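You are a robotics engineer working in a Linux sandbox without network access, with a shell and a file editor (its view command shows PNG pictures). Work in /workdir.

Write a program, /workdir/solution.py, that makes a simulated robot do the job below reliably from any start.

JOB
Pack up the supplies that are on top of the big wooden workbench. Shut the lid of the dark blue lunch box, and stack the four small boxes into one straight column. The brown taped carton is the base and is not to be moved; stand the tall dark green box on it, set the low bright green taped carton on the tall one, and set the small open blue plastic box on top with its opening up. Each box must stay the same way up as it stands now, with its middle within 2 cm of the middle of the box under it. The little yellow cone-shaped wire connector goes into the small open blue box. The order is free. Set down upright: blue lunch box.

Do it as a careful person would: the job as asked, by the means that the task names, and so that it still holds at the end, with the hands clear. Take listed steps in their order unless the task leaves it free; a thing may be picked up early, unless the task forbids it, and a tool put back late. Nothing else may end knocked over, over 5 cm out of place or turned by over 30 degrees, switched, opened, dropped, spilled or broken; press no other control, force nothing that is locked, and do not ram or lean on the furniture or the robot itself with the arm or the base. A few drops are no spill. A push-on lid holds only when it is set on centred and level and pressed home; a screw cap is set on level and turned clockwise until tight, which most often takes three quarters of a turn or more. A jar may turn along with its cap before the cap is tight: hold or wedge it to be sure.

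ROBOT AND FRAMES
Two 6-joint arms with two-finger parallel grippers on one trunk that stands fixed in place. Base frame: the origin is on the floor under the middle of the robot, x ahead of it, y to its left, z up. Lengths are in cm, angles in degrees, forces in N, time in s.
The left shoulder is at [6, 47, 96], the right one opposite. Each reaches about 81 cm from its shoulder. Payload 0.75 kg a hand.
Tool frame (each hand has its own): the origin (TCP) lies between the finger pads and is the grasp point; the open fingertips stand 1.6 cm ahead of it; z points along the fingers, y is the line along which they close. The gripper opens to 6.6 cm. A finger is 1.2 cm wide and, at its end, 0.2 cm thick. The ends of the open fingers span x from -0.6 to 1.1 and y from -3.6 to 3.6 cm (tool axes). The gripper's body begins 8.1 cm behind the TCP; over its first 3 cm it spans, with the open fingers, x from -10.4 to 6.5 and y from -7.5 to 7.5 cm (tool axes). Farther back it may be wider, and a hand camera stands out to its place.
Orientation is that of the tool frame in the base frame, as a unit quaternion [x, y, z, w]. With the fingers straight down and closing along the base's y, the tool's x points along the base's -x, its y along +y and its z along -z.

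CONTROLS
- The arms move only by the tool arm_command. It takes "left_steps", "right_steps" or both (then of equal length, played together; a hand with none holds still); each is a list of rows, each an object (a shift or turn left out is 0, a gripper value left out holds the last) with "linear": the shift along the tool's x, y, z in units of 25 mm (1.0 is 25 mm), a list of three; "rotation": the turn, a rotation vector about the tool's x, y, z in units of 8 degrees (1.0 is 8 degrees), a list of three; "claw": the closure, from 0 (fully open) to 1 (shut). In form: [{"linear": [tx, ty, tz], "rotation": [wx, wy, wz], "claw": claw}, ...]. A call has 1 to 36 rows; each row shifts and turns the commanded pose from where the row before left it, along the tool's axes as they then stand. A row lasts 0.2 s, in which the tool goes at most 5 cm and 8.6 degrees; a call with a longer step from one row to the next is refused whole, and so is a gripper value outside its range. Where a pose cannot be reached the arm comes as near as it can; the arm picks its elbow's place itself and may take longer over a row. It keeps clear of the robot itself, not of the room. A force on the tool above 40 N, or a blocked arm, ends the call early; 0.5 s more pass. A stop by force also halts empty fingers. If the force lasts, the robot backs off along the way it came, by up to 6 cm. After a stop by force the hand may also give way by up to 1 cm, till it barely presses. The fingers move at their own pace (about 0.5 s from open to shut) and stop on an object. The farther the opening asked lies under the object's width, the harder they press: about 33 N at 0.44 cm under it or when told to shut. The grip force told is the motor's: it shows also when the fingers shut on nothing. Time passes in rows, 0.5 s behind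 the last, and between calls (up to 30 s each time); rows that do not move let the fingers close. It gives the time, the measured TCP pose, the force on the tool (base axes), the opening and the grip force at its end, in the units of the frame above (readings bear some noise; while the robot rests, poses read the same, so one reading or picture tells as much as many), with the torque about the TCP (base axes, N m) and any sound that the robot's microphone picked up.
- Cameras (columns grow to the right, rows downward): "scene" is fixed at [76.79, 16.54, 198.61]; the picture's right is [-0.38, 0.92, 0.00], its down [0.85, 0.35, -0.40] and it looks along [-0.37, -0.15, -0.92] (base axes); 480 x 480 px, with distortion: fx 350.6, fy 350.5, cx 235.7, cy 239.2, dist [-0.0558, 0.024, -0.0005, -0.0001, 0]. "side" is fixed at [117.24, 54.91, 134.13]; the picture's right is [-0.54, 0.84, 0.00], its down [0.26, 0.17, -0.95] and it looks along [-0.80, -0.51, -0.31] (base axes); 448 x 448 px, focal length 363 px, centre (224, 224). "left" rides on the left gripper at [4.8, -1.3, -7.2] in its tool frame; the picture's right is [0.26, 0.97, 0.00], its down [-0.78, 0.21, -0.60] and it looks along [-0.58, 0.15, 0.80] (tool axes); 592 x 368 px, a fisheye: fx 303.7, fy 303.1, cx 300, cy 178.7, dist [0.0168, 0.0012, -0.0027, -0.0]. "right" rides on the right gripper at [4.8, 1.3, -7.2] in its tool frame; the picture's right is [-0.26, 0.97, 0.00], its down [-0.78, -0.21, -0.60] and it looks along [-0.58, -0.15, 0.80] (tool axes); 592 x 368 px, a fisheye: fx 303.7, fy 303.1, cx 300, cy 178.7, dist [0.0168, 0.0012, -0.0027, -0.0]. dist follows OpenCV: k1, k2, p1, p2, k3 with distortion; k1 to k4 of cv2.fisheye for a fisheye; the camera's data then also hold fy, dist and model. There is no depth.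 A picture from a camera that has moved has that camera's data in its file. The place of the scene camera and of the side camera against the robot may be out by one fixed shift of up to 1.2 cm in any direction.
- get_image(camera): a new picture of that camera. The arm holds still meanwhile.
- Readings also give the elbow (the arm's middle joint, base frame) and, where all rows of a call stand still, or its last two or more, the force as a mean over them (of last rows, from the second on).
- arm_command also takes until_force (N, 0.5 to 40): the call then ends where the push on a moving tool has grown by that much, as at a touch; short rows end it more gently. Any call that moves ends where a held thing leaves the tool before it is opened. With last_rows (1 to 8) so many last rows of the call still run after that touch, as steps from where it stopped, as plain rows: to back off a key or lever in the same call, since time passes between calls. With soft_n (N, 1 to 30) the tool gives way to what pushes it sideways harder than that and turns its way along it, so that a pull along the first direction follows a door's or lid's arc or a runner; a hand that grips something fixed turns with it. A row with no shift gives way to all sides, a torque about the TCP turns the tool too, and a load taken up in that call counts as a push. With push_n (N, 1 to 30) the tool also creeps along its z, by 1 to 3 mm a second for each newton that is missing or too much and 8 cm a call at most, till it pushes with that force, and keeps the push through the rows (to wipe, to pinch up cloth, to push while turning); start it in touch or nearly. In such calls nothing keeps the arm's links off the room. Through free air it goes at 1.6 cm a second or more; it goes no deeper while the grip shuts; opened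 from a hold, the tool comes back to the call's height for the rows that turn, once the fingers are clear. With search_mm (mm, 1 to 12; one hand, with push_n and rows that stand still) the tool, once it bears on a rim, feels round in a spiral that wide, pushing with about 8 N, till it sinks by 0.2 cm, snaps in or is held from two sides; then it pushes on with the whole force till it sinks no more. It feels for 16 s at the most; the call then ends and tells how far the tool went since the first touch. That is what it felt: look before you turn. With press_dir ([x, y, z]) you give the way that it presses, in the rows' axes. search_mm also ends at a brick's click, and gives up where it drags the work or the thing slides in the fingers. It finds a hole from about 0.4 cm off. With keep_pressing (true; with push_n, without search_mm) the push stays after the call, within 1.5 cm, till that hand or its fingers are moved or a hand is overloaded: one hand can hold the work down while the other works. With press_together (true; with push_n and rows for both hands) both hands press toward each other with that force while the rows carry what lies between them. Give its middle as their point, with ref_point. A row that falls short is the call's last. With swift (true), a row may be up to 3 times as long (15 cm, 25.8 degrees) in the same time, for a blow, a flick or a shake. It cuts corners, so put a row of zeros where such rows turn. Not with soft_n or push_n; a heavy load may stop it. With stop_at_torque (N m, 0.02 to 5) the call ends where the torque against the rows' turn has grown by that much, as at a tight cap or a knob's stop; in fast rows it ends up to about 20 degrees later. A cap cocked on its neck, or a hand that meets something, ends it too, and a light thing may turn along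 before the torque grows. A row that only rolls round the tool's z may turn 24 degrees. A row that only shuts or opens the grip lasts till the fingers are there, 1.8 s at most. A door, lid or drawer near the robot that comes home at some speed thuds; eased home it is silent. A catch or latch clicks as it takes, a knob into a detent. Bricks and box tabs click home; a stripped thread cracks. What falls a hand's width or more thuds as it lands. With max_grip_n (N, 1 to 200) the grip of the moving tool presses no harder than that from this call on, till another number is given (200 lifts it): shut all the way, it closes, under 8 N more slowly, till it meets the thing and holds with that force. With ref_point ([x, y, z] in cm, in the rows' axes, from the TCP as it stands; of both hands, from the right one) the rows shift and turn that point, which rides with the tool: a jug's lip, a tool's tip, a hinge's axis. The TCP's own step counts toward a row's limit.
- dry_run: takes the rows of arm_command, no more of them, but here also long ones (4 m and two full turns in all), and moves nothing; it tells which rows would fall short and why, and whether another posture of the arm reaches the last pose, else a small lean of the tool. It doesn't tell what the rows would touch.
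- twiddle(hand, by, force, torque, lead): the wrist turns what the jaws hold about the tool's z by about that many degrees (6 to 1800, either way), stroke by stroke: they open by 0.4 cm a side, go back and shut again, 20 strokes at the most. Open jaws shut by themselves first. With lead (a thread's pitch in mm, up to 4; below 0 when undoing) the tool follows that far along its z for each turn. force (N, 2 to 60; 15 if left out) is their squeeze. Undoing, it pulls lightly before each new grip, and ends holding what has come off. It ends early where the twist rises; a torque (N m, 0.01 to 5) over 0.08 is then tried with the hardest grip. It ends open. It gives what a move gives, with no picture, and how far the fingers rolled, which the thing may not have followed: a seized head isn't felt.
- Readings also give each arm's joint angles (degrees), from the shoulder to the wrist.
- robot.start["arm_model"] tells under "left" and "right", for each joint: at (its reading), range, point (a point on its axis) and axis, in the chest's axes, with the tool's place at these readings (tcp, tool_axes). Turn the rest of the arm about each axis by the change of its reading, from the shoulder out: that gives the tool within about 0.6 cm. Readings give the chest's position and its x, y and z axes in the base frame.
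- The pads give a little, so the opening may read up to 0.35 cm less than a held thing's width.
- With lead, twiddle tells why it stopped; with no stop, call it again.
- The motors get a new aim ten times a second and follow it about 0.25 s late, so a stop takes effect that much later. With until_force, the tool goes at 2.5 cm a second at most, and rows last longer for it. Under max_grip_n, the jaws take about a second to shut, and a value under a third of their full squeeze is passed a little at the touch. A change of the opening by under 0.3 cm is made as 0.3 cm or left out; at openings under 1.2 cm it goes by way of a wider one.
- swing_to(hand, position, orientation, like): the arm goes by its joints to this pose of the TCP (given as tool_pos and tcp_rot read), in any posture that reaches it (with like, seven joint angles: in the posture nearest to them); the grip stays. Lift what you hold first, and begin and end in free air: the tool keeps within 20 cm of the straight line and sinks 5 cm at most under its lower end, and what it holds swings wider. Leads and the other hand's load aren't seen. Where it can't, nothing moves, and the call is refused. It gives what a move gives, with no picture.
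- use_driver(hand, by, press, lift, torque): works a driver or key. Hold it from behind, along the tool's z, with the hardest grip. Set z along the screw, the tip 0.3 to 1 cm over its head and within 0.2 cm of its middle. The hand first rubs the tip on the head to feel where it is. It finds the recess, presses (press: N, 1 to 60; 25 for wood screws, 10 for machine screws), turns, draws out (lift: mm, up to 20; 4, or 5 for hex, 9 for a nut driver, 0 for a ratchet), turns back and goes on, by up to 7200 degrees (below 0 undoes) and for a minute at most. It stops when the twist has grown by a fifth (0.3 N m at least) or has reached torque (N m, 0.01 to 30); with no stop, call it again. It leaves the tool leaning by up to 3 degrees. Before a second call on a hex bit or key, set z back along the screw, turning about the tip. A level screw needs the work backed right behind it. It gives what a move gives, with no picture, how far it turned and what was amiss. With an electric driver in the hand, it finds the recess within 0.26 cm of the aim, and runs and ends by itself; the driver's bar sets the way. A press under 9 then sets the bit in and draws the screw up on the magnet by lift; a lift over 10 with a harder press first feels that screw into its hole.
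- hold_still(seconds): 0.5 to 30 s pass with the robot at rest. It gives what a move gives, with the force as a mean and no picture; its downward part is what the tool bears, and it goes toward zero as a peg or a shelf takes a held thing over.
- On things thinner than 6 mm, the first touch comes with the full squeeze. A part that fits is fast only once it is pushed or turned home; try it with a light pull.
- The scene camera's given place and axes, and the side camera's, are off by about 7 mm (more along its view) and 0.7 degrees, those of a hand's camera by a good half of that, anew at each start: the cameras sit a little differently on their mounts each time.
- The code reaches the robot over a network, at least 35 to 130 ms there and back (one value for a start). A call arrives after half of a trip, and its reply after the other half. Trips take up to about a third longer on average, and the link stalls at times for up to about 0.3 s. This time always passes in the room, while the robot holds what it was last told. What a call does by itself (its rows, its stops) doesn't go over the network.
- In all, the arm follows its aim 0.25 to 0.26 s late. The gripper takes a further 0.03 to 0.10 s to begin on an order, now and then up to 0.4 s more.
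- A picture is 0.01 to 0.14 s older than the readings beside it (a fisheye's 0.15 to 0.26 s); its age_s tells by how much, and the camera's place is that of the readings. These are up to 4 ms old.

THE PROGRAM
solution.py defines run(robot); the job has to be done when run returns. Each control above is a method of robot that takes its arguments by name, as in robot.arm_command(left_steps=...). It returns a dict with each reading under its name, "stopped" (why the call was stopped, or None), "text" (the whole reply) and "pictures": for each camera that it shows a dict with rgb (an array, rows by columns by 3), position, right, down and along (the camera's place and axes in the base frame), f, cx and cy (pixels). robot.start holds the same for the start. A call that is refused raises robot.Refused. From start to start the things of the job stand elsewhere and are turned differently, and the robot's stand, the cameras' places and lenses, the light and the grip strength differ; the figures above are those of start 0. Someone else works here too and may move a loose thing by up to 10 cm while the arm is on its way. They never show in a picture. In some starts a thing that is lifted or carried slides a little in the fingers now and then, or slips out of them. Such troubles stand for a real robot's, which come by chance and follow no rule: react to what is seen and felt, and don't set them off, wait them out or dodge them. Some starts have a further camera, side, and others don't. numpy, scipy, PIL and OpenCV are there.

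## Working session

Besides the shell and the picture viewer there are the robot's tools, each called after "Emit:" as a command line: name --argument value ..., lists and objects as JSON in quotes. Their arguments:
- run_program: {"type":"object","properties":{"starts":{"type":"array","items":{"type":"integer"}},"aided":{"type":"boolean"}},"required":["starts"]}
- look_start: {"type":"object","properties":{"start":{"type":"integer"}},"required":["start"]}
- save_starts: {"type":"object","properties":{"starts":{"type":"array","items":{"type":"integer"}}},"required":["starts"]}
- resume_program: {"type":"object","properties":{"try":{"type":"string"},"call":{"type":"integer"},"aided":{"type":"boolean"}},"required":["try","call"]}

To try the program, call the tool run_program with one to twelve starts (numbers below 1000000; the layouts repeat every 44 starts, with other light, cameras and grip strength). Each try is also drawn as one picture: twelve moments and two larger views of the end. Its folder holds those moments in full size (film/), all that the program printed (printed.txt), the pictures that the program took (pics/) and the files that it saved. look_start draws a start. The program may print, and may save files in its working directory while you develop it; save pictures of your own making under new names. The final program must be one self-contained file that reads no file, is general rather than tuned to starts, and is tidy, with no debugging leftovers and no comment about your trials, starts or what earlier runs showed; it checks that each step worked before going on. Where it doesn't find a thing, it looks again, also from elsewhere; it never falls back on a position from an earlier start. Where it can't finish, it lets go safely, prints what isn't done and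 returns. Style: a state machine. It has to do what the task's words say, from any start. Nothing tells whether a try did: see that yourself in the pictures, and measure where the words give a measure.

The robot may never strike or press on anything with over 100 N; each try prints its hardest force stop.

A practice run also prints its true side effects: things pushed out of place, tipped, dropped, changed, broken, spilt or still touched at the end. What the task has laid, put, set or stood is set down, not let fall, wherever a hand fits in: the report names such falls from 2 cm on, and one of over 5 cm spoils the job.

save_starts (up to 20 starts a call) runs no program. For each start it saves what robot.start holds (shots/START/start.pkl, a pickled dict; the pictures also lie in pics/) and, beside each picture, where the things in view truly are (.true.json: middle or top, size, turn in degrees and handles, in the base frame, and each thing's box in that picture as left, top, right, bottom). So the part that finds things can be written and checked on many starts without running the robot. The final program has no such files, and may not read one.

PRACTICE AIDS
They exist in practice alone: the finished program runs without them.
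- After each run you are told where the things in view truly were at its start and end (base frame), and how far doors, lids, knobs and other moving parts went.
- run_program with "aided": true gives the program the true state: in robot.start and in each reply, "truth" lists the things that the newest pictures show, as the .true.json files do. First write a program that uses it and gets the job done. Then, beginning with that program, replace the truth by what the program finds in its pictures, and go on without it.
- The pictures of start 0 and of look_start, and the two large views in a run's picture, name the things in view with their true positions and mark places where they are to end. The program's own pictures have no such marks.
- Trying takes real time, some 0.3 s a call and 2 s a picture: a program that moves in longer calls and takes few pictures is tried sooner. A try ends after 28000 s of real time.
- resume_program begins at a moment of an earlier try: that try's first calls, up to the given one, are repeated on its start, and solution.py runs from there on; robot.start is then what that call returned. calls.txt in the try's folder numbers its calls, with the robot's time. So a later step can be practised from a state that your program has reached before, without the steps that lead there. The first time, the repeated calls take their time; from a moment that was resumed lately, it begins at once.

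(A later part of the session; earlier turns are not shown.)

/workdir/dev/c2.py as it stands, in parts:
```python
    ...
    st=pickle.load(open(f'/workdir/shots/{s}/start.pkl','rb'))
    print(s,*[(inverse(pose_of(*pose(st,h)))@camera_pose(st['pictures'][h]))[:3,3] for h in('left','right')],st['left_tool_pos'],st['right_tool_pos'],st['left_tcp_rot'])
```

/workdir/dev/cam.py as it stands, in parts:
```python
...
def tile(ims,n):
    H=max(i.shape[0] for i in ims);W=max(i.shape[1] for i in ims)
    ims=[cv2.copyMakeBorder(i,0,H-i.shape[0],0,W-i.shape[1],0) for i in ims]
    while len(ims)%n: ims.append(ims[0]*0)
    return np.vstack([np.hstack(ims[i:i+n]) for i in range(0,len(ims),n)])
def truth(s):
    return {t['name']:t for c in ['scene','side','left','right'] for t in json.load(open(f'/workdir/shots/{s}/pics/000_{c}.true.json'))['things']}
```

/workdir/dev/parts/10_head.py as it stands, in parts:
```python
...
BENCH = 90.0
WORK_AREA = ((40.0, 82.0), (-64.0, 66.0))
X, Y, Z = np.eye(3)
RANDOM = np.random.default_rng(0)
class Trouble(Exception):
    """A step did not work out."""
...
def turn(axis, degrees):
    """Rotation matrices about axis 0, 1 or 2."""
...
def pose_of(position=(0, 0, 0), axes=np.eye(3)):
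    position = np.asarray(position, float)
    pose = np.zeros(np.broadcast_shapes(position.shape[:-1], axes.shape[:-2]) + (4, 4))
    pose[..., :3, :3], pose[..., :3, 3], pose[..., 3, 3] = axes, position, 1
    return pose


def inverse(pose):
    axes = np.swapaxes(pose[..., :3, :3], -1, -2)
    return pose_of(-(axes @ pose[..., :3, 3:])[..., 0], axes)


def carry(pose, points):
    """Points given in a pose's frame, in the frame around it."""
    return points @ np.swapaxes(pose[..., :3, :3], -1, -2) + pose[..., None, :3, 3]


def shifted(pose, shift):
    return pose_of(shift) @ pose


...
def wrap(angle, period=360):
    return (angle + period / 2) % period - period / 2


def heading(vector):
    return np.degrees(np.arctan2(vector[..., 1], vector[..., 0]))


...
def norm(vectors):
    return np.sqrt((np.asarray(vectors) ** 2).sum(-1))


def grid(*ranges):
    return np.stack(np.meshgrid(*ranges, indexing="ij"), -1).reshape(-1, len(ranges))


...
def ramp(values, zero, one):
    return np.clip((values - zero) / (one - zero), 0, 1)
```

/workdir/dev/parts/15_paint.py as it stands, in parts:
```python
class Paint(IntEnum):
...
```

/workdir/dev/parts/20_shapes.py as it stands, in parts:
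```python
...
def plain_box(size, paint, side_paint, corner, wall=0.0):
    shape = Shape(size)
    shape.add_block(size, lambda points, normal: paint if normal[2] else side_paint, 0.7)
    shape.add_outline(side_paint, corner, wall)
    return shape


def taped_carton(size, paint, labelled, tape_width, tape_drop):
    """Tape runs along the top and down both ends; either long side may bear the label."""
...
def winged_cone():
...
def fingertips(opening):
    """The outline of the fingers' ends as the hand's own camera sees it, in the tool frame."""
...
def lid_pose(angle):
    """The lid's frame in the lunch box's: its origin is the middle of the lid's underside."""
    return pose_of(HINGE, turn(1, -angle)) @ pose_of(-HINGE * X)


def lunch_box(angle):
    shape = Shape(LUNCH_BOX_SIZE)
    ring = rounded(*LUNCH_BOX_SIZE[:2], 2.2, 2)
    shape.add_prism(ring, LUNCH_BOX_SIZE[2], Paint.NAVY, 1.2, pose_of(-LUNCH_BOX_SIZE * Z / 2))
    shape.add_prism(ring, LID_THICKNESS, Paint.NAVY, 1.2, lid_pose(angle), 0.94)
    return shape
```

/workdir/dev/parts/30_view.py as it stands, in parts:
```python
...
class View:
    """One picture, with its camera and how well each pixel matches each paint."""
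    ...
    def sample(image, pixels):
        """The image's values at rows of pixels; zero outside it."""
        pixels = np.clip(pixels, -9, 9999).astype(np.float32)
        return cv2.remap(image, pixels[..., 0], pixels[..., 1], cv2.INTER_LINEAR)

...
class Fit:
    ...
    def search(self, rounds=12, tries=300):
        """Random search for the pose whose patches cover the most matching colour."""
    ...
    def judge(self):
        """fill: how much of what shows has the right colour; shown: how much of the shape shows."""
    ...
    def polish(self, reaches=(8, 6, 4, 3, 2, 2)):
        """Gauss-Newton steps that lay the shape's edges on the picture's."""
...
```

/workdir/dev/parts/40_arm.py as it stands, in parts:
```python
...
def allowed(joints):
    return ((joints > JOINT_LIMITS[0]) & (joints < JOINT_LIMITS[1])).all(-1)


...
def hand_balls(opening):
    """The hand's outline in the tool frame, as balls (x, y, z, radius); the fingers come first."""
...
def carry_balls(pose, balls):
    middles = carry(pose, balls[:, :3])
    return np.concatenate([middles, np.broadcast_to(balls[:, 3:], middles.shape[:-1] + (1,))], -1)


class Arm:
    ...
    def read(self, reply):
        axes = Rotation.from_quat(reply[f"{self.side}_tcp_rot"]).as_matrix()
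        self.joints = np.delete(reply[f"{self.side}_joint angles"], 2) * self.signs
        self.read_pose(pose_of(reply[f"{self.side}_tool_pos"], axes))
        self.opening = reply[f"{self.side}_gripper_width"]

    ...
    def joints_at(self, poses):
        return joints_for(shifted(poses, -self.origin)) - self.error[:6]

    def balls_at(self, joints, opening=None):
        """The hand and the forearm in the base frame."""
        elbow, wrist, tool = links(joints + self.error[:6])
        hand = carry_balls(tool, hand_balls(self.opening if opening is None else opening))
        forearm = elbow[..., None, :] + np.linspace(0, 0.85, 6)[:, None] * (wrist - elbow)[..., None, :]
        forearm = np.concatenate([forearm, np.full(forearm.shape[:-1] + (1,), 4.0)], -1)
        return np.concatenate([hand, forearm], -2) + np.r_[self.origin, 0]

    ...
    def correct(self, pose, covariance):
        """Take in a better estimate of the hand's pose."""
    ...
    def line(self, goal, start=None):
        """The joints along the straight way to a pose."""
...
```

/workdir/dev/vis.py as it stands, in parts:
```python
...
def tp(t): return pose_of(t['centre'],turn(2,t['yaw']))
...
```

```bash
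cd /workdir/dev; cat > parts/50_world.py <<'E'
# ------------------------------------------------------------------------------------ things

@dataclass(eq=False)
class Thing:
    name: str
    shape: Shape
    paints: list
    squeeze: float = 0.0
    pose: np.ndarray = None

    @property
    def size(self):
        return self.shape.size

    @property
    def middle(self):
        return self.pose[:3, 3]

    def corners(self, pose=None):
        return carry(self.pose if pose is None else pose, grid(*np.outer(self.size, [-0.5, 0.5])))

    def balls(self):
        """Points all over its surface, in its own frame."""
        points = grid(*[np.linspace(-length, length, int(length / 2.4) + 2) / 2 for length in self.size])
        points = points[(np.abs(points) > self.size / 2 - 0.01).any(-1)]
        return np.c_[points, np.zeros(len(points))]


class World:
    """The arms, and the things of the job where they are believed to be."""

    def __init__(self, robot):
        self.arms = [Arm(robot, side) for side in ("left", "right")]
        self.base = Thing("brown carton", taped_carton((11, 7, 6), Paint.BROWN, Paint.BROWN_SIDE, 2.42, 2.75),
                          [Paint.BROWN, Paint.TAPE])
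        self.tall_box = Thing("tall dark green box", plain_box((8.5, 6, 15), Paint.DARK, Paint.DARK_SIDE, 0.2),
                              [Paint.DARK], 25)
        self.low_box = Thing("bright green carton",
                             taped_carton((9, 5, 4), Paint.GREEN, Paint.GREEN_SIDE, 2.45, 1.83), [Paint.GREEN], 20)
        self.open_box = Thing("open blue box", plain_box((9.5, 5.7, 7), Paint.BLUE, Paint.BLUE, 0.25, 0.27),
                              [Paint.BLUE], 15)
        self.connector = Thing("wire connector", winged_cone(), [Paint.YELLOW], 10)
        self.lunch_box = Thing("lunch box", lunch_box(105), [Paint.NAVY])
        self.boxes = [self.base, self.tall_box, self.low_box, self.open_box]
        self.column = [self.base]
        self.lid_angle = 105
        self.stowed = False

    def other(self, arm):
        return self.arms[arm is self.arms[0]]

    def set_lid(self, angle):
        self.lid_angle, self.lunch_box.shape = angle, lunch_box(angle)

    def standing(self):
        """The things that are neither in a hand nor put away."""
        things = [self.lunch_box] + self.boxes + [self.connector] * (not self.stowed)
        return [thing for thing in things if all(arm.load is not thing for arm in self.arms)]

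    def blocks(self, *without):
        things = [thing for thing in self.standing() if thing.pose is not None and thing not in without]
        blocks = [(thing.pose, thing.size) for thing in things]
        if self.lunch_box in things:
            blocks.append((self.lunch_box.pose @ lid_pose(self.lid_angle) @ pose_of(Z * LID_THICKNESS / 2),
                           np.r_[LUNCH_BOX_SIZE[:2] + [1, 0], LID_THICKNESS]))
        return blocks

    def obstacles(self, *without):
        """The blocks, and one more for whatever lies on the bench behind the things of the job."""
        return self.blocks(*without) + [(pose_of((CLUTTER_X + 20, 0, BENCH)), np.array([40, 200, 14]))]


E
python3 - <<'E'
s=open('/workdir/dev/parts/10_head.py').read()
s=s.replace("X, Y, Z =","CLUTTER_X = 77.0\nX, Y, Z =")
open('/workdir/dev/parts/10_head.py','w').write(s)
E
cat > parts/55_eyes.py <<'E'
def sound(fit):
    return fit.shown > 0.15 and fit.fill > 0.5 and fit.outline > 0.45 and fit.fill * fit.outline > 0.3


def quality(fit):
    return fit.fill * fit.outline


class Eyes:
    """Takes the pictures and keeps the world in step with them."""

    def __init__(self, robot, world):
        self.robot, self.world = robot, world
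        self.calibrated = set()

    def picture(self, camera):
        return View(self.robot.get_image(camera=camera)["pictures"][camera])

    def arm_balls(self, *arms):
        """What arms hide: their balls, grown to close the gaps between them."""
        return np.concatenate([arm.balls_at(arm.joints) for arm in arms]) + [0, 0, 0, 1.0]

    def hand_view(self, arm):
        """A picture by the hand's camera, with the fingers masked."""
        view = self.picture(arm.side)
        if arm not in self.calibrated and arm.load is None:
            self.calibrate(arm, view)
        view.pose = arm.pose @ arm.mount
        corners = hand_balls(arm.opening)[:24, :3].reshape(6, 2, 2, 3)
        inner = corners * [1, 0, 1] + np.sign(corners) * Y * arm.opening / 2
        pixels = view.pixels(carry(inverse(arm.mount), np.concatenate([corners, inner], 1).reshape(-1, 3)))
        pixels = pixels.reshape(6, 4, 2, 2).astype(np.int32)
        for step, side in itertools.product(range(5), range(2)):
            cv2.fillConvexPoly(view.open, cv2.convexHull(pixels[step:step + 2, :, side].reshape(-1, 2)), 0)
        view.open = cv2.erode(view.open, np.ones((11, 11)))
        return view

    def calibrate(self, arm, view):
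        """Find how the hand's camera sits on its mount from where it shows the fingertips."""
        view.pose = arm.mount
        for attempt in range(10):
            fit = Fit(view, fingertips(arm.opening), np.eye(4), np.zeros(6),
                      np.diag([0.35, 0.35, 0.35, 0.3, 0.3, 0.3]), arm.mount[:3, 3])
            fit.state = RANDOM.normal(size=6) * min(attempt, 1)
            if fit.polish((14, 10, 6, 4, 3, 3)).outline > 0.9:
                arm.mount = fit.camera
                self.calibrated.add(arm)
                return

    @staticmethod
    def blobs(view, thing, count=3):
        """The places on the bench where a patch of the thing's colour and size shows best."""
        places = grid(*[np.arange(*ends, 0.5) for ends in WORK_AREA], [BENCH + thing.size[2] * 0.7])
        points = carry(inverse(view.pose), places)
        width = thing.size[:2].mean()
        blur = width * view.focal[0] / np.percentile(norm(points), 25) / 4
        match = view.matches[thing.paints].max(0) * view.open
        peaks = cv2.GaussianBlur(match, (0, 0), blur) - cv2.GaussianBlur(match, (0, 0), 2.5 * blur)
        scores = view.sample(peaks, view.pixels(points).reshape(-1, 4, 2)).ravel()
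        while count and scores.max() > 0.08:
            best = places[scores.argmax()]
            yield np.r_[best[:2], BENCH + thing.size[2] / 2]
            scores[norm(places - best) < 0.7 * width + 1] = 0
            count -= 1

    def find(self, view, thing, balls):
        """Search the whole bench for a thing; the fit, or None."""
        spread = 0.12 * thing.size[:2].mean() + 0.2
        for place in self.blobs(view, thing):
            fit = max((Fit(view, thing.shape, pose_of(place, turn(2, yaw)), [spread, spread, 0, 0, 0, 20],
                           blocks=self.world.blocks(thing), balls=balls).search(8, 120).polish((3, 2, 2))
                       for yaw in (0, 60, -60)), key=quality)
            if sound(fit) and fit.shown > 0.4:
                return fit
        return None

    def survey(self, view, balls):
        """Bring the places of the things on the bench up to date; the things that are missing."""
        missing = []
        for thing in self.world.standing():
            if thing in self.world.column and len(self.world.column) > 1:
                continue
            if thing.pose is not None:
                fit = Fit(view, thing.shape, thing.pose, [0.7, 0.7, 0, 0, 0, 5],
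                          blocks=self.world.blocks(thing), balls=balls).judge()
                if fit.shown < 0.5:
                    continue
                if sound(fit.search(8, 120).polish((3, 2, 2))):
                    thing.pose = fit.pose
                    continue
            fit = self.find(view, thing, balls)
            if fit:
                thing.pose = fit.pose
            else:
                missing.append(thing)
        return missing

    def sight(self, arm, thing, view=None, doubt=(0.1, 0.1, 0, 0, 0, 1)):
        """Fit a thing in the hand camera's picture and learn from it where the hand truly is."""
        view = view or self.hand_view(arm)
        camera_doubt = arm.camera_doubt()
        fit = Fit(view, thing.shape, thing.pose, doubt, camera_doubt, arm.pose[:3, 3],
                  self.world.blocks(thing), self.arm_balls(self.world.other(arm))).search().polish()
        if not sound(fit) or norm(fit.state) > 5.5:
            return None
        thing.pose, view.pose = fit.pose, fit.camera
        arm.correct(fit.camera @ inverse(arm.mount), camera_doubt @ fit.covariance[-6:, -6:] @ camera_doubt.T)
        return fit


E
cat > parts/60_plan.py <<'E'
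# ---------------------------------------------------------------------------------- planning

def gaps(balls, blocks):
    """The least distance of each set of balls from the blocks."""
    gap = np.full(balls.shape[:-2], 50.0)
    for pose, size in blocks:
        out = np.abs((balls[..., :3] - pose[:3, 3]) @ pose[:3, :3]) - size / 2
        distances = norm(np.maximum(out, 0)) + np.minimum(out.max(-1), 0) - balls[..., 3]
        gap = np.minimum(gap, distances.min(-1))
    return gap


def heights(balls):
    return (balls[..., 2] - balls[..., 3]).min(-1) - BENCH


def strain(joints):
    """The cost of postures that are stretched, folded or near the wrist's dead point."""
    elbow, wrist = joints[..., 2], np.abs(joints[..., 4])
    cost = (4 * ramp(elbow, 60, 28) ** 2 + 3 * ramp(elbow, 135, 165) ** 2
            + 0.5 * ramp(wrist, 14, 4) + 0.5 * ramp(wrist, 70, 120))
    return np.where(allowed(joints), cost, np.inf)


def posture_costs(arm, poses, blocks, opening=WIDE_OPEN, room=2.5):
    """The cost of putting the tool at each of these poses."""
    joints = arm.joints_at(poses)
    costs = strain(joints)
    reached = np.isfinite(costs)
    balls = arm.balls_at(joints[reached], opening)
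    gap = np.minimum(gaps(balls, blocks), 2.5 * heights(balls)) / room
    costs[reached] += np.where(gap > 0.1, 4 * ramp(gap, 1, 0.1) ** 2, np.inf)
    return costs


def pitched(yaw, pitch):
    """The tool's axes when it points along yaw, dipped by pitch, with its camera underneath."""
    return turn(2, yaw) @ turn(1, 90 + np.asarray(pitch))


def backed(poses, distance):
    return poses @ pose_of(-np.multiply.outer(distance, Z))


@dataclass
class Grasps:
    """Ways to grip a thing: the tool's poses in the thing's frame, how far back along its fingers
    the hand is clear of the thing, and their costs."""
    poses: np.ndarray
    gates: np.ndarray
    costs: np.ndarray
    opening: float

    def __getitem__(self, index):
        return Grasps(self.poses[index], self.gates[index], self.costs[index], self.opening)

    def access(self, arm, places, blocks):
        """Per place of the thing and per grasp, the cost of going in, lifting and backing out."""
        tools = places[..., None, :, :] @ self.poses
        costs = np.array([posture_costs(arm, poses, blocks, self.opening) for poses in
                          (tools, shifted(tools, 2 * Z), backed(tools, self.gates / 2),
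                           backed(tools, self.gates + 1))])
        return costs.max(0) + 0.3 * costs.mean(0)


def box_grasps(box, off_centre_cost):
    """Grips across the box's width near its top, from its near end or from above."""
    length, _, height = box.size
    depths = (2.5, 4) if height > 10 else (1.5, 2.8) if height > 5 else (1.1, 1.7)
    pitch, back, depth = grid(np.r_[12:40:4, 40:91:10], np.linspace(0, length / 2 - 0.9, 4), depths).T
    poses = pose_of(np.c_[-back, 0 * back, height / 2 - depth], pitched(0, pitch))
    slope = np.radians(pitch)
    gates = 1.8 + np.minimum((length / 2 - back + 1.8) / (np.cos(slope) + 1e-6), (depth + 1.8) / np.sin(slope))
    costs = off_centre_cost * (back / 3) ** 2 + 0.2 * (depth == depths[0])
    body = carry_balls(poses, hand_balls(WIDE_OPEN)[24:])
    return Grasps(poses, gates, costs, WIDE_OPEN)[gaps(body, [(np.eye(4), box.size)]) > 1]


def connector_grasps():
    """Grips from any side, with the fingertips just above the bench."""
    yaw, pitch = grid(np.arange(0, 360, 15), np.arange(40, 91, 10)).T
    poses = pose_of(axes=pitched(yaw, pitch))
    poses = shifted(poses, -carry(poses, np.array([[0.3, 0, 0.9]]))[:, 0] - 0.1 * Z)
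    costs = 0.6 * np.sin(np.radians(yaw)) ** 2 + 0.01 * np.abs(pitch - 70)
    return Grasps(poses, np.full(len(yaw), 5.0), costs, 4.0)


@dataclass
class Transfer:
    """One arm takes a thing with one grasp to a place, on the column or on the bench."""
    arm: Arm
    thing: Thing
    grasp: Grasps
    place: np.ndarray = None
    support: Thing = None


class Planner:
    """Chooses arms, grips, viewpoints and paths."""

    def __init__(self, world):
        self.world = world

    def fetch_connector(self):
        connector, grasps = self.world.connector, connector_grasps()
        blocks = self.world.obstacles(connector)
        options = [(grasps.access(arm, connector.pose, blocks) + grasps.costs + self.drop(arm)[1], arm)
                   for arm in self.world.arms]
        costs, arm = min(options, key=lambda option: option[0].min())
        if np.isinf(costs.min()):
            raise Trouble("no arm can take the wire connector to the open box")
        return Transfer(arm, connector, grasps[costs.argmin()])

    def drop(self, arm):
        """The tool's pose, in the open box's frame, with the fingertips deep in it; and its cost."""
        box = self.world.open_box
        away = heading(box.middle - arm.shoulder) - heading(box.pose[:3, 0])
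        way, tilt, roll, along, depth = grid(wrap(away, 180) * np.array([0, 0.5, 1]) + away - wrap(away, 180),
                                             np.arange(0, 46, 7.5), [-90, 0, 90], np.arange(-1, 3.1, 1),
                                             np.arange(1.5, 5.6, 0.5)).T
        axes = pitched(way, 90 - tilt) @ turn(2, roll + wrap(way, 180))
        tips = turn(2, way - wrap(way, 180))[..., 0] * along[:, None] + np.outer(box.size[2] / 2 - depth, Z)
        poses = pose_of(tips - axes @ [0.3, 0, 1.6], axes)
        fingers = hand_balls(2.6)[:24, :3].reshape(6, 4, 3)
        fingers = np.linspace(fingers[0], fingers[-1], 26).reshape(-1, 3)
        points = carry(poses, fingers)
        room = np.maximum((box.size[:2] / 2 - 0.27 - np.abs(points[..., :2])).min(-1),
                          points[..., 2] - box.size[2] / 2).min(-1)
        costs = np.where(room > 0.3, 2 * ramp(room, 0.9, 0.3) + 1.2 * np.maximum(4.8 - depth, 0), np.inf)
        fits = np.isfinite(costs)
        blocks = self.world.obstacles(box, self.world.connector)
        costs[fits] += 0.5 * np.max([posture_costs(arm, backed(box.pose @ poses[fits], back), blocks, 2.6)
                                     for back in (0, depth[fits] + 2.5)], axis=0)
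        return poses[costs.argmin()], costs.min()

    def free_spots(self, box):
        """Poses on the bench among the things of the job, in every heading, and their costs."""
        reach = np.concatenate([thing.corners() for thing in self.world.standing()])
        x, y, yaw = np.moveaxis(np.stack(np.meshgrid(
            np.arange(reach[:, 0].min() + 4, CLUTTER_X - 6, 2.5), np.arange(-30, 31, 3.0),
            np.arange(0, 360, 15.0), indexing="ij"), -1), -1, 0).reshape(3, -1, 24)
        spots = pose_of(np.stack([x, y, np.full_like(x, BENCH + box.size[2] / 2)], -1), turn(2, yaw))
        balls = carry_balls(spots, box.balls()[box.balls()[:, 2] < 0.01 - box.size[2] / 2] + [0, 0, 1, 0])
        gap = gaps(balls, self.world.obstacles(box))
        inside = balls[..., 0].min(-1) > reach[:, 0].min() - 0.5
        return spots, np.where(inside & (gap > 2), 2 * ramp(gap, 5, 2), np.inf)

    def stack(self, box, support):
        """The next transfer that brings a box on to its support, directly or by way of the bench."""
        world, blocks = self.world, self.world.obstacles(box)
        grasps = box_grasps(box, 0.4 if box is world.open_box else 1.2)
        ends = box.pose @ pose_of(axes=turn(2, [0, 180]))
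        yaws = np.arange(0, 360, 7.5)
        places = pose_of(support.middle + Z * (support.size[2] + box.size[2]) / 2,
                         turn(2, heading(support.pose[:3, 0]) + yaws))
        askew = 0.5 * np.abs(np.sin(np.radians(yaws)))[:, None]
        take = {arm: grasps.access(arm, ends, blocks) + grasps.costs for arm in world.arms}
        put = {arm: grasps.access(arm, places, blocks) + askew for arm in world.arms}
        options = []
        for arm in world.arms:
            costs = take[arm].min(0) + put[arm].min(0)
            best = costs.argmin()
            options.append((costs[best], arm, best, places[put[arm][:, best].argmin()], support))
        if min(option[0] for option in options) > DETOUR_COST:
            spots, spot_costs = self.free_spots(box)
            free = np.isfinite(spot_costs)

            def by_spot(arm, costs):
                chosen = np.flatnonzero(costs < min(costs.min() + 2, np.inf))
                chosen = chosen[np.argsort(costs[chosen])[:30]]
                table = np.full(free.shape + (len(costs),), np.inf)
                table[free[..., None] & np.isin(np.arange(len(costs)), chosen)] = (
                    grasps[np.sort(chosen)].access(arm, spots[free], blocks) + costs[np.sort(chosen)]).ravel()
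                return table

            onward = np.min([by_spot(arm, put[arm].min(0) + grasps.costs).min(-1) for arm in world.arms], 0)
            onward = np.minimum(onward, np.roll(onward, 12, 1)) + spot_costs + DETOUR_COST
            for arm in world.arms:
                costs = by_spot(arm, take[arm].min(0)) + onward[..., None]
                *spot, best = np.unravel_index(costs.argmin(), costs.shape)
                options.append((costs.min(), arm, best, spots[tuple(spot)], None))
        self.options = options
        cost, arm, best, place, support = min(options, key=lambda option: option[0])
        if np.isinf(cost):
            raise Trouble(f"no arm can take the {box.name} to the column")
        box.pose = ends[take[arm][:, best].argmin()]
        return Transfer(arm, box, grasps[best], place, support)


DETOUR_COST = 2.5


E
cat > c3.py <<'E'
from vis import *
np.set_printoptions(linewidth=200,suppress=True,precision=2)
NAMES={'base':'box of cabinet screws','tall_box':'screw box','low_box':'box of brads','open_box':'wall box','connector':'wire connector'}
def mkworld(s):
    class R: start=pickle.load(open(f'/workdir/shots/{s}/start.pkl','rb'))
    w=World(R); T=truth(s)
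    for k,n in NAMES.items(): getattr(w,k).pose=tp(T[n])
    pv=T['lunch box lid']['pivot']; w.lunch_box.pose=pose_of((pv[0]+7.1,pv[1],92.15))
    for a in w.arms: a.joints=a.aim=a.home.copy()
    return w
def desc(t):
    g=t.grasp; P=g.poses; q=t.arm.joints_at(t.thing.pose@P); s='%s p%2.0f u%.1f q%3.0f'%(t.arm.side[0],np.degrees(np.arcsin(-P[2,2])),-P[0,3],q[2])
    if t.place is not None: s+='>%3.0f'%t.arm.joints_at(t.place@P)[2]+('' if t.support else '@%s%+.0f'%(t.place[:2,3].round().astype(int),heading(t.place[:3,0])))
    return s
if __name__=='__main__':
  for s in range(int(sys.argv[1]),int(sys.argv[2])):
    w=mkworld(s); w.set_lid(0); p=Planner(w); out=[]; t0=time.time()
    try:
        t=p.fetch_connector(); d,c=p.drop(t.arm); out.append(desc(t)[:5]+' tip%.1f c%.1f'%(carry(d,np.array([[.3,0,1.6]]))[0,2]+3.2,c)); w.stowed=True
        for b in w.boxes[1:]:
            for k in range(3):
                t=p.stack(b,w.column[-1]); out.append(('| ' if k==0 else '')+desc(t)+(' c%.1f'%min(o[0] for o in p.options) if t.support else '')); b.pose=t.place
                if t.support: w.column.append(b); break
    except Trouble as e: out.append('!!! '+str(e))
    print('%2d'%s,*out,'%.0fs'%(time.time()-t0),flush=True)
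E
(python3 c3.py 0 22 > /tmp/o1 & python3 c3.py 22 44 > /tmp/o2; wait); cat /tmp/o1 /tmp/o2
```

```text
 0 l p70 tip2.2 c2.3 | r p12 u0.0 q114> 60 c0.0 | l p32 u0.0 q 57> 58@[54  6]+15 r p28 u3.6 q 61> 51 c3.7 | l p24 u0.0 q116> 68@[54  3]+0 r p12 u3.9 q 58> 57 c1.4 8s
 1 l p60 tip1.7 c1.8 | r p12 u0.0 q 58> 79 c0.3 | l p28 u2.4 q120> 61 c3.0 | l p24 u1.3 q120> 63 c0.3 4s
 2 l p70 tip2.7 c3.1 | r p16 u0.0 q 90> 64 c0.4 | l p32 u0.0 q 81> 61 c1.6 | l p24 u1.3 q107> 62 c0.1 1s
 3 l p90 tip1.7 c2.0 | r p12 u0.0 q 81> 71 c0.0 | l p28 u2.4 q 79> 44 c4.0 | l p12 u3.9 q126> 57 c1.3 3s
 4 l p40 tip3.2 c3.9 | r p24 u0.0 q 58> 92 c0.1 | l p32 u0.0 q 60> 60@[53  6]+15 r p28 u1.2 q 55> 81 c1.6 | l p28 u0.0 q 94> 61@[53  6]+15 r p24 u1.3 q 57> 75 c0.2 7s
 5 l p70 tip3.2 c3.5 | r p12 u1.1 q 63> 53 c1.2 !!! no arm can take the bright green carton to the column 1s
 6 l p70 tip1.7 c2.1 | r p20 u0.0 q125> 73 c0.0 | r p28 u1.2 q 48> 56 c2.1 | l p24 u0.0 q113> 57@[54  0]+0 r p24 u1.3 q 60> 61 c0.4 3s
 7 l p70 tip1.7 c2.0 | r p12 u0.0 q 93> 62 c0.0 | l p28 u3.6 q112> 46 c4.6 | l p12 u3.9 q130> 53 c1.8 5s
 8 l p40 tip2.7 c3.3 | r p16 u0.0 q106> 67 c0.3 | l p28 u1.2 q 92> 57 c1.9 | l p12 u1.3 q111> 62 c0.5 0s
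 9 l p70 tip3.2 c3.6 | r p12 u1.1 q 88> 56 c0.6 | l p28 u3.6 q107> 43 c5.4 | l p12 u3.9 q111> 50 c2.1 4s
10 l p90 tip4.2 c4.5 | r p12 u1.1 q 89> 54 c1.0 | l p28 u3.6 q 94> 47 c4.4 | l p12 u3.9 q109> 54 c1.6 2s
11 l p90 tip1.7 c1.9 | r p12 u2.2 q 90> 49 c1.7 | l p32 u2.4 q 93> 58 c3.4 | l p24 u1.3 q124> 62 c0.3 2s
12 l p80 tip2.7 c2.8 | r p12 u1.1 q 53> 60 c1.0 | l p28 u3.6 q106> 46 c4.7 | l p12 u3.9 q119> 53 c1.8 2s
13 l p90 tip2.2 c2.3 | r p12 u1.1 q 76> 59 c0.5 | l p32 u2.4 q 88> 53 c4.2 | l p12 u1.3 q119> 59 c0.6 2s
14 l p70 tip2.2 c1.7 | r p12 u0.0 q 75> 58 c0.1 | l p32 u0.0 q100> 79@[48  3]-90 r p28 u3.6 q 76> 46 c4.2 | l p28 u0.0 q121> 70@[54  9]+15 r p12 u3.9 q 56> 53 c1.8 9s
15 l p40 tip2.2 c1.6 | r p28 u0.0 q 86> 67 c0.0 | l p32 u0.0 q 66> 62@[50  0]+0 r p28 u1.2 q 67> 59 c1.4 | l p40 u0.0 q127> 67@[50  3]+0 r p12 u1.3 q 60> 63 c0.5 9s
16 l p40 tip2.2 c1.7 | r p12 u0.0 q115> 57 c0.1 !!! no arm can take the bright green carton to the column 2s
17 !!! no arm can take the wire connector to the open box 0s
18 l p80 tip2.2 c1.6 | l p12 u0.0 q 74> 65 c0.1 | l p80 u2.4 q 53> 53@[63 30]-45 l p32 u1.2 q 96> 57 c2.2 | l p16 u1.3 q130> 62 c0.4 2s
19 l p60 tip4.2 c4.3 | r p12 u0.0 q114> 62 c0.1 | r p28 u3.6 q 40> 54 c5.5 | l p24 u0.0 q 92> 68@[54  3]+0 r p12 u3.9 q 58> 59 c1.2 6s
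20 l p70 tip1.7 c2.2 | r p12 u0.0 q 69> 67 c0.0 !!! no arm can take the bright green carton to the column 3s
21 l p50 tip2.2 c1.8 | r p20 u0.0 q 83> 75 c0.0 | r p28 u1.2 q 57> 59 c1.5 | l p24 u0.0 q113> 61@[54  6]+15 r p16 u1.3 q 59> 60 c0.5 3s
22 l p40 tip2.2 c2.6 | r p12 u0.0 q 61> 61 c0.5 | l p32 u0.0 q 90> 54@[56 12]+30 r p28 u3.6 q 45> 47 c5.1 | l p16 u1.3 q114> 49@[59 12]+30 r p12 u3.9 q 49> 54 c2.2 6s
23 l p90 tip5.2 c6.0 | r p12 u0.0 q111> 60 c0.1 | r p28 u3.6 q 35> 48 c7.1 | l p24 u0.0 q 77> 66@[51  0]-90 r p12 u3.9 q 77> 55 c1.6 5s
24 l p90 tip2.2 c1.6 | r p24 u0.0 q 80> 66 c0.0 | l p28 u3.6 q108> 68 c7.2 | l p32 u0.0 q133> 61 c0.8 4s
25 l p70 tip2.2 c1.6 | r p12 u0.0 q 60> 62 c0.0 | l p32 u0.0 q108> 62 c1.7 | l p32 u1.3 q138> 58 c1.0 0s
26 l p80 tip1.7 c2.1 | r p12 u0.0 q 70> 58 c0.6 | l p28 u3.6 q 85> 39 c6.6 | l p12 u3.9 q124> 48 c2.6 4s
27 l p60 tip2.2 c1.6 | r p12 u0.0 q102> 86 c0.0 | l p28 u0.0 q 98> 58 c1.8 | l p20 u1.3 q136> 61 c1.0 1s
28 l p90 tip2.2 c1.7 | r p12 u0.0 q108> 67 c0.2 !!! no arm can take the bright green carton to the column 3s
29 l p70 tip2.2 c1.6 | r p12 u3.4 q 61> 51 c2.5 !!! no arm can take the bright green carton to the column 2s
30 l p90 tip2.2 c1.6 | r p12 u2.2 q 73> 47 c2.4 | l p28 u3.6 q113> 50 c4.1 | l p50 u0.0 q124> 92@[54 21]-60 l p12 u3.9 q116> 56 c1.4 5s
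31 l p70 tip1.7 c1.8 | r p12 u0.0 q112> 62 c0.1 | l p32 u0.0 q 70> 48@[54  9]+30 r p28 u1.2 q 54> 59 c2.0 | l p28 u0.0 q120> 61@[54 12]+30 r p16 u2.6 q 55> 63 c0.7 7s
32 l p80 tip1.7 c1.9 | r p16 u0.0 q 90> 61 c0.3 | l p36 u0.0 q112> 63@[51  6]+15 r p28 u1.2 q 59> 58 c1.7 | l p24 u0.0 q116> 61@[54  6]+15 r p16 u1.3 q 59> 63 c0.4 6s
33 !!! no arm can take the wire connector to the open box 0s
34 l p90 tip1.7 c2.0 | r p20 u0.0 q 81> 63@[51  0]+90 l p12 u0.0 q 67> 57 c0.7 | l p28 u3.6 q108> 41 c5.5 | l p12 u3.9 q129> 49 c2.4 3s
35 l p40 tip4.2 c4.2 | r p12 u0.0 q 79> 62 c0.2 | r p28 u1.2 q 58> 50 c2.3 | l p28 u0.0 q 92> 63@[51  9]-105 r p12 u2.6 q 71> 61 c0.8 3s
36 l p90 tip2.2 c2.3 | r p12 u0.0 q 72> 63 c0.3 !!! no arm can take the bright green carton to the column 2s
37 l p70 tip4.2 c4.4 | r p12 u0.0 q 81> 60 c0.1 | l p28 u1.2 q 78> 47@[58  6]+15 r p28 u3.6 q 48> 46 c5.0 | l p16 u1.3 q100> 51@[59  6]+15 r p12 u3.9 q 57> 53 c1.9 4s
38 l p90 tip2.7 c3.2 | l p12 u1.1 q 51> 61 c0.7 | l p28 u0.0 q105> 60 c1.6 | l p24 u1.3 q106> 62 c0.3 0s
39 l p70 tip2.2 c1.6 | r p12 u0.0 q 86> 87 c0.0 | l p28 u1.2 q 53> 67@[51  6]+15 r p28 u0.0 q 54> 64 c1.4 | l p32 u0.0 q126> 63@[51  6]+15 r p24 u1.3 q 61> 64 c0.1 8s
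40 l p90 tip1.7 c1.8 | r p24 u0.0 q 75> 64 c0.0 | l p28 u1.2 q 72> 48@[58  0]+0 r p28 u2.4 q 51> 56 c2.4 | l p24 u1.3 q117> 52@[58  6]+15 r p12 u2.6 q 55> 61 c0.9 4s
41 !!! no arm can take the wire connector to the open box 0s
42 l p60 tip2.2 c1.6 | r p12 u0.0 q 66> 68@[49  0]+0 l p12 u0.0 q 68> 60 c0.3 | l p28 u1.2 q111> 54 c2.0 | l p20 u2.6 q136> 58 c1.1 2s
43 l p90 tip2.2 c1.8 | r p12 u1.1 q 53> 72 c1.0 | l p28 u1.2 q 88> 54 c2.0 | l p12 u1.3 q124> 59 c0.6 1s
```

```bash
cd /workdir/dev; cat > lay.py <<'E'
from c3 import *
def laydraw(w,s,sc=4):
    im=np.full((45*sc+60,130*sc,3),255,np.uint8); P=lambda p:np.int32(np.c_[(65-p[:,1])*sc,(85-p[:,0])*sc])
    for t,col in zip([w.lunch_box]+w.boxes+[w.connector],[(0,0,120),(160,110,50),(0,70,0),(0,220,0),(60,120,255),(230,200,0)]):
        cv2.fillConvexPoly(im,cv2.convexHull(P(t.corners())),col)
    for x in(50,60,70): cv2.line(im,(0,(85-x)*sc),(20,(85-x)*sc),(0,0,0)); cv2.putText(im,str(x),(22,(85-x)*sc),0,.35,(0,0,0))
    for y in(-47,0,47): cv2.line(im,((65-y)*sc,45*sc+20),((65-y)*sc,45*sc+40),(255,0,0))
    cv2.putText(im,str(s),(5,15),0,.6,(0,0,0),2); cv2.rectangle(im,(0,0),(im.shape[1]-1,im.shape[0]-1),(0,0,0)); return im
if __name__=='__main__':
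    cv2.imwrite('a.png',tile([laydraw(mkworld(int(s)),s) for s in sys.argv[1:]],3)[...,::-1])
E
python3 lay.py 5 16 20 28 29 36 17 33 41 23 24 26 10 19 18
```

```text
(no output)
```

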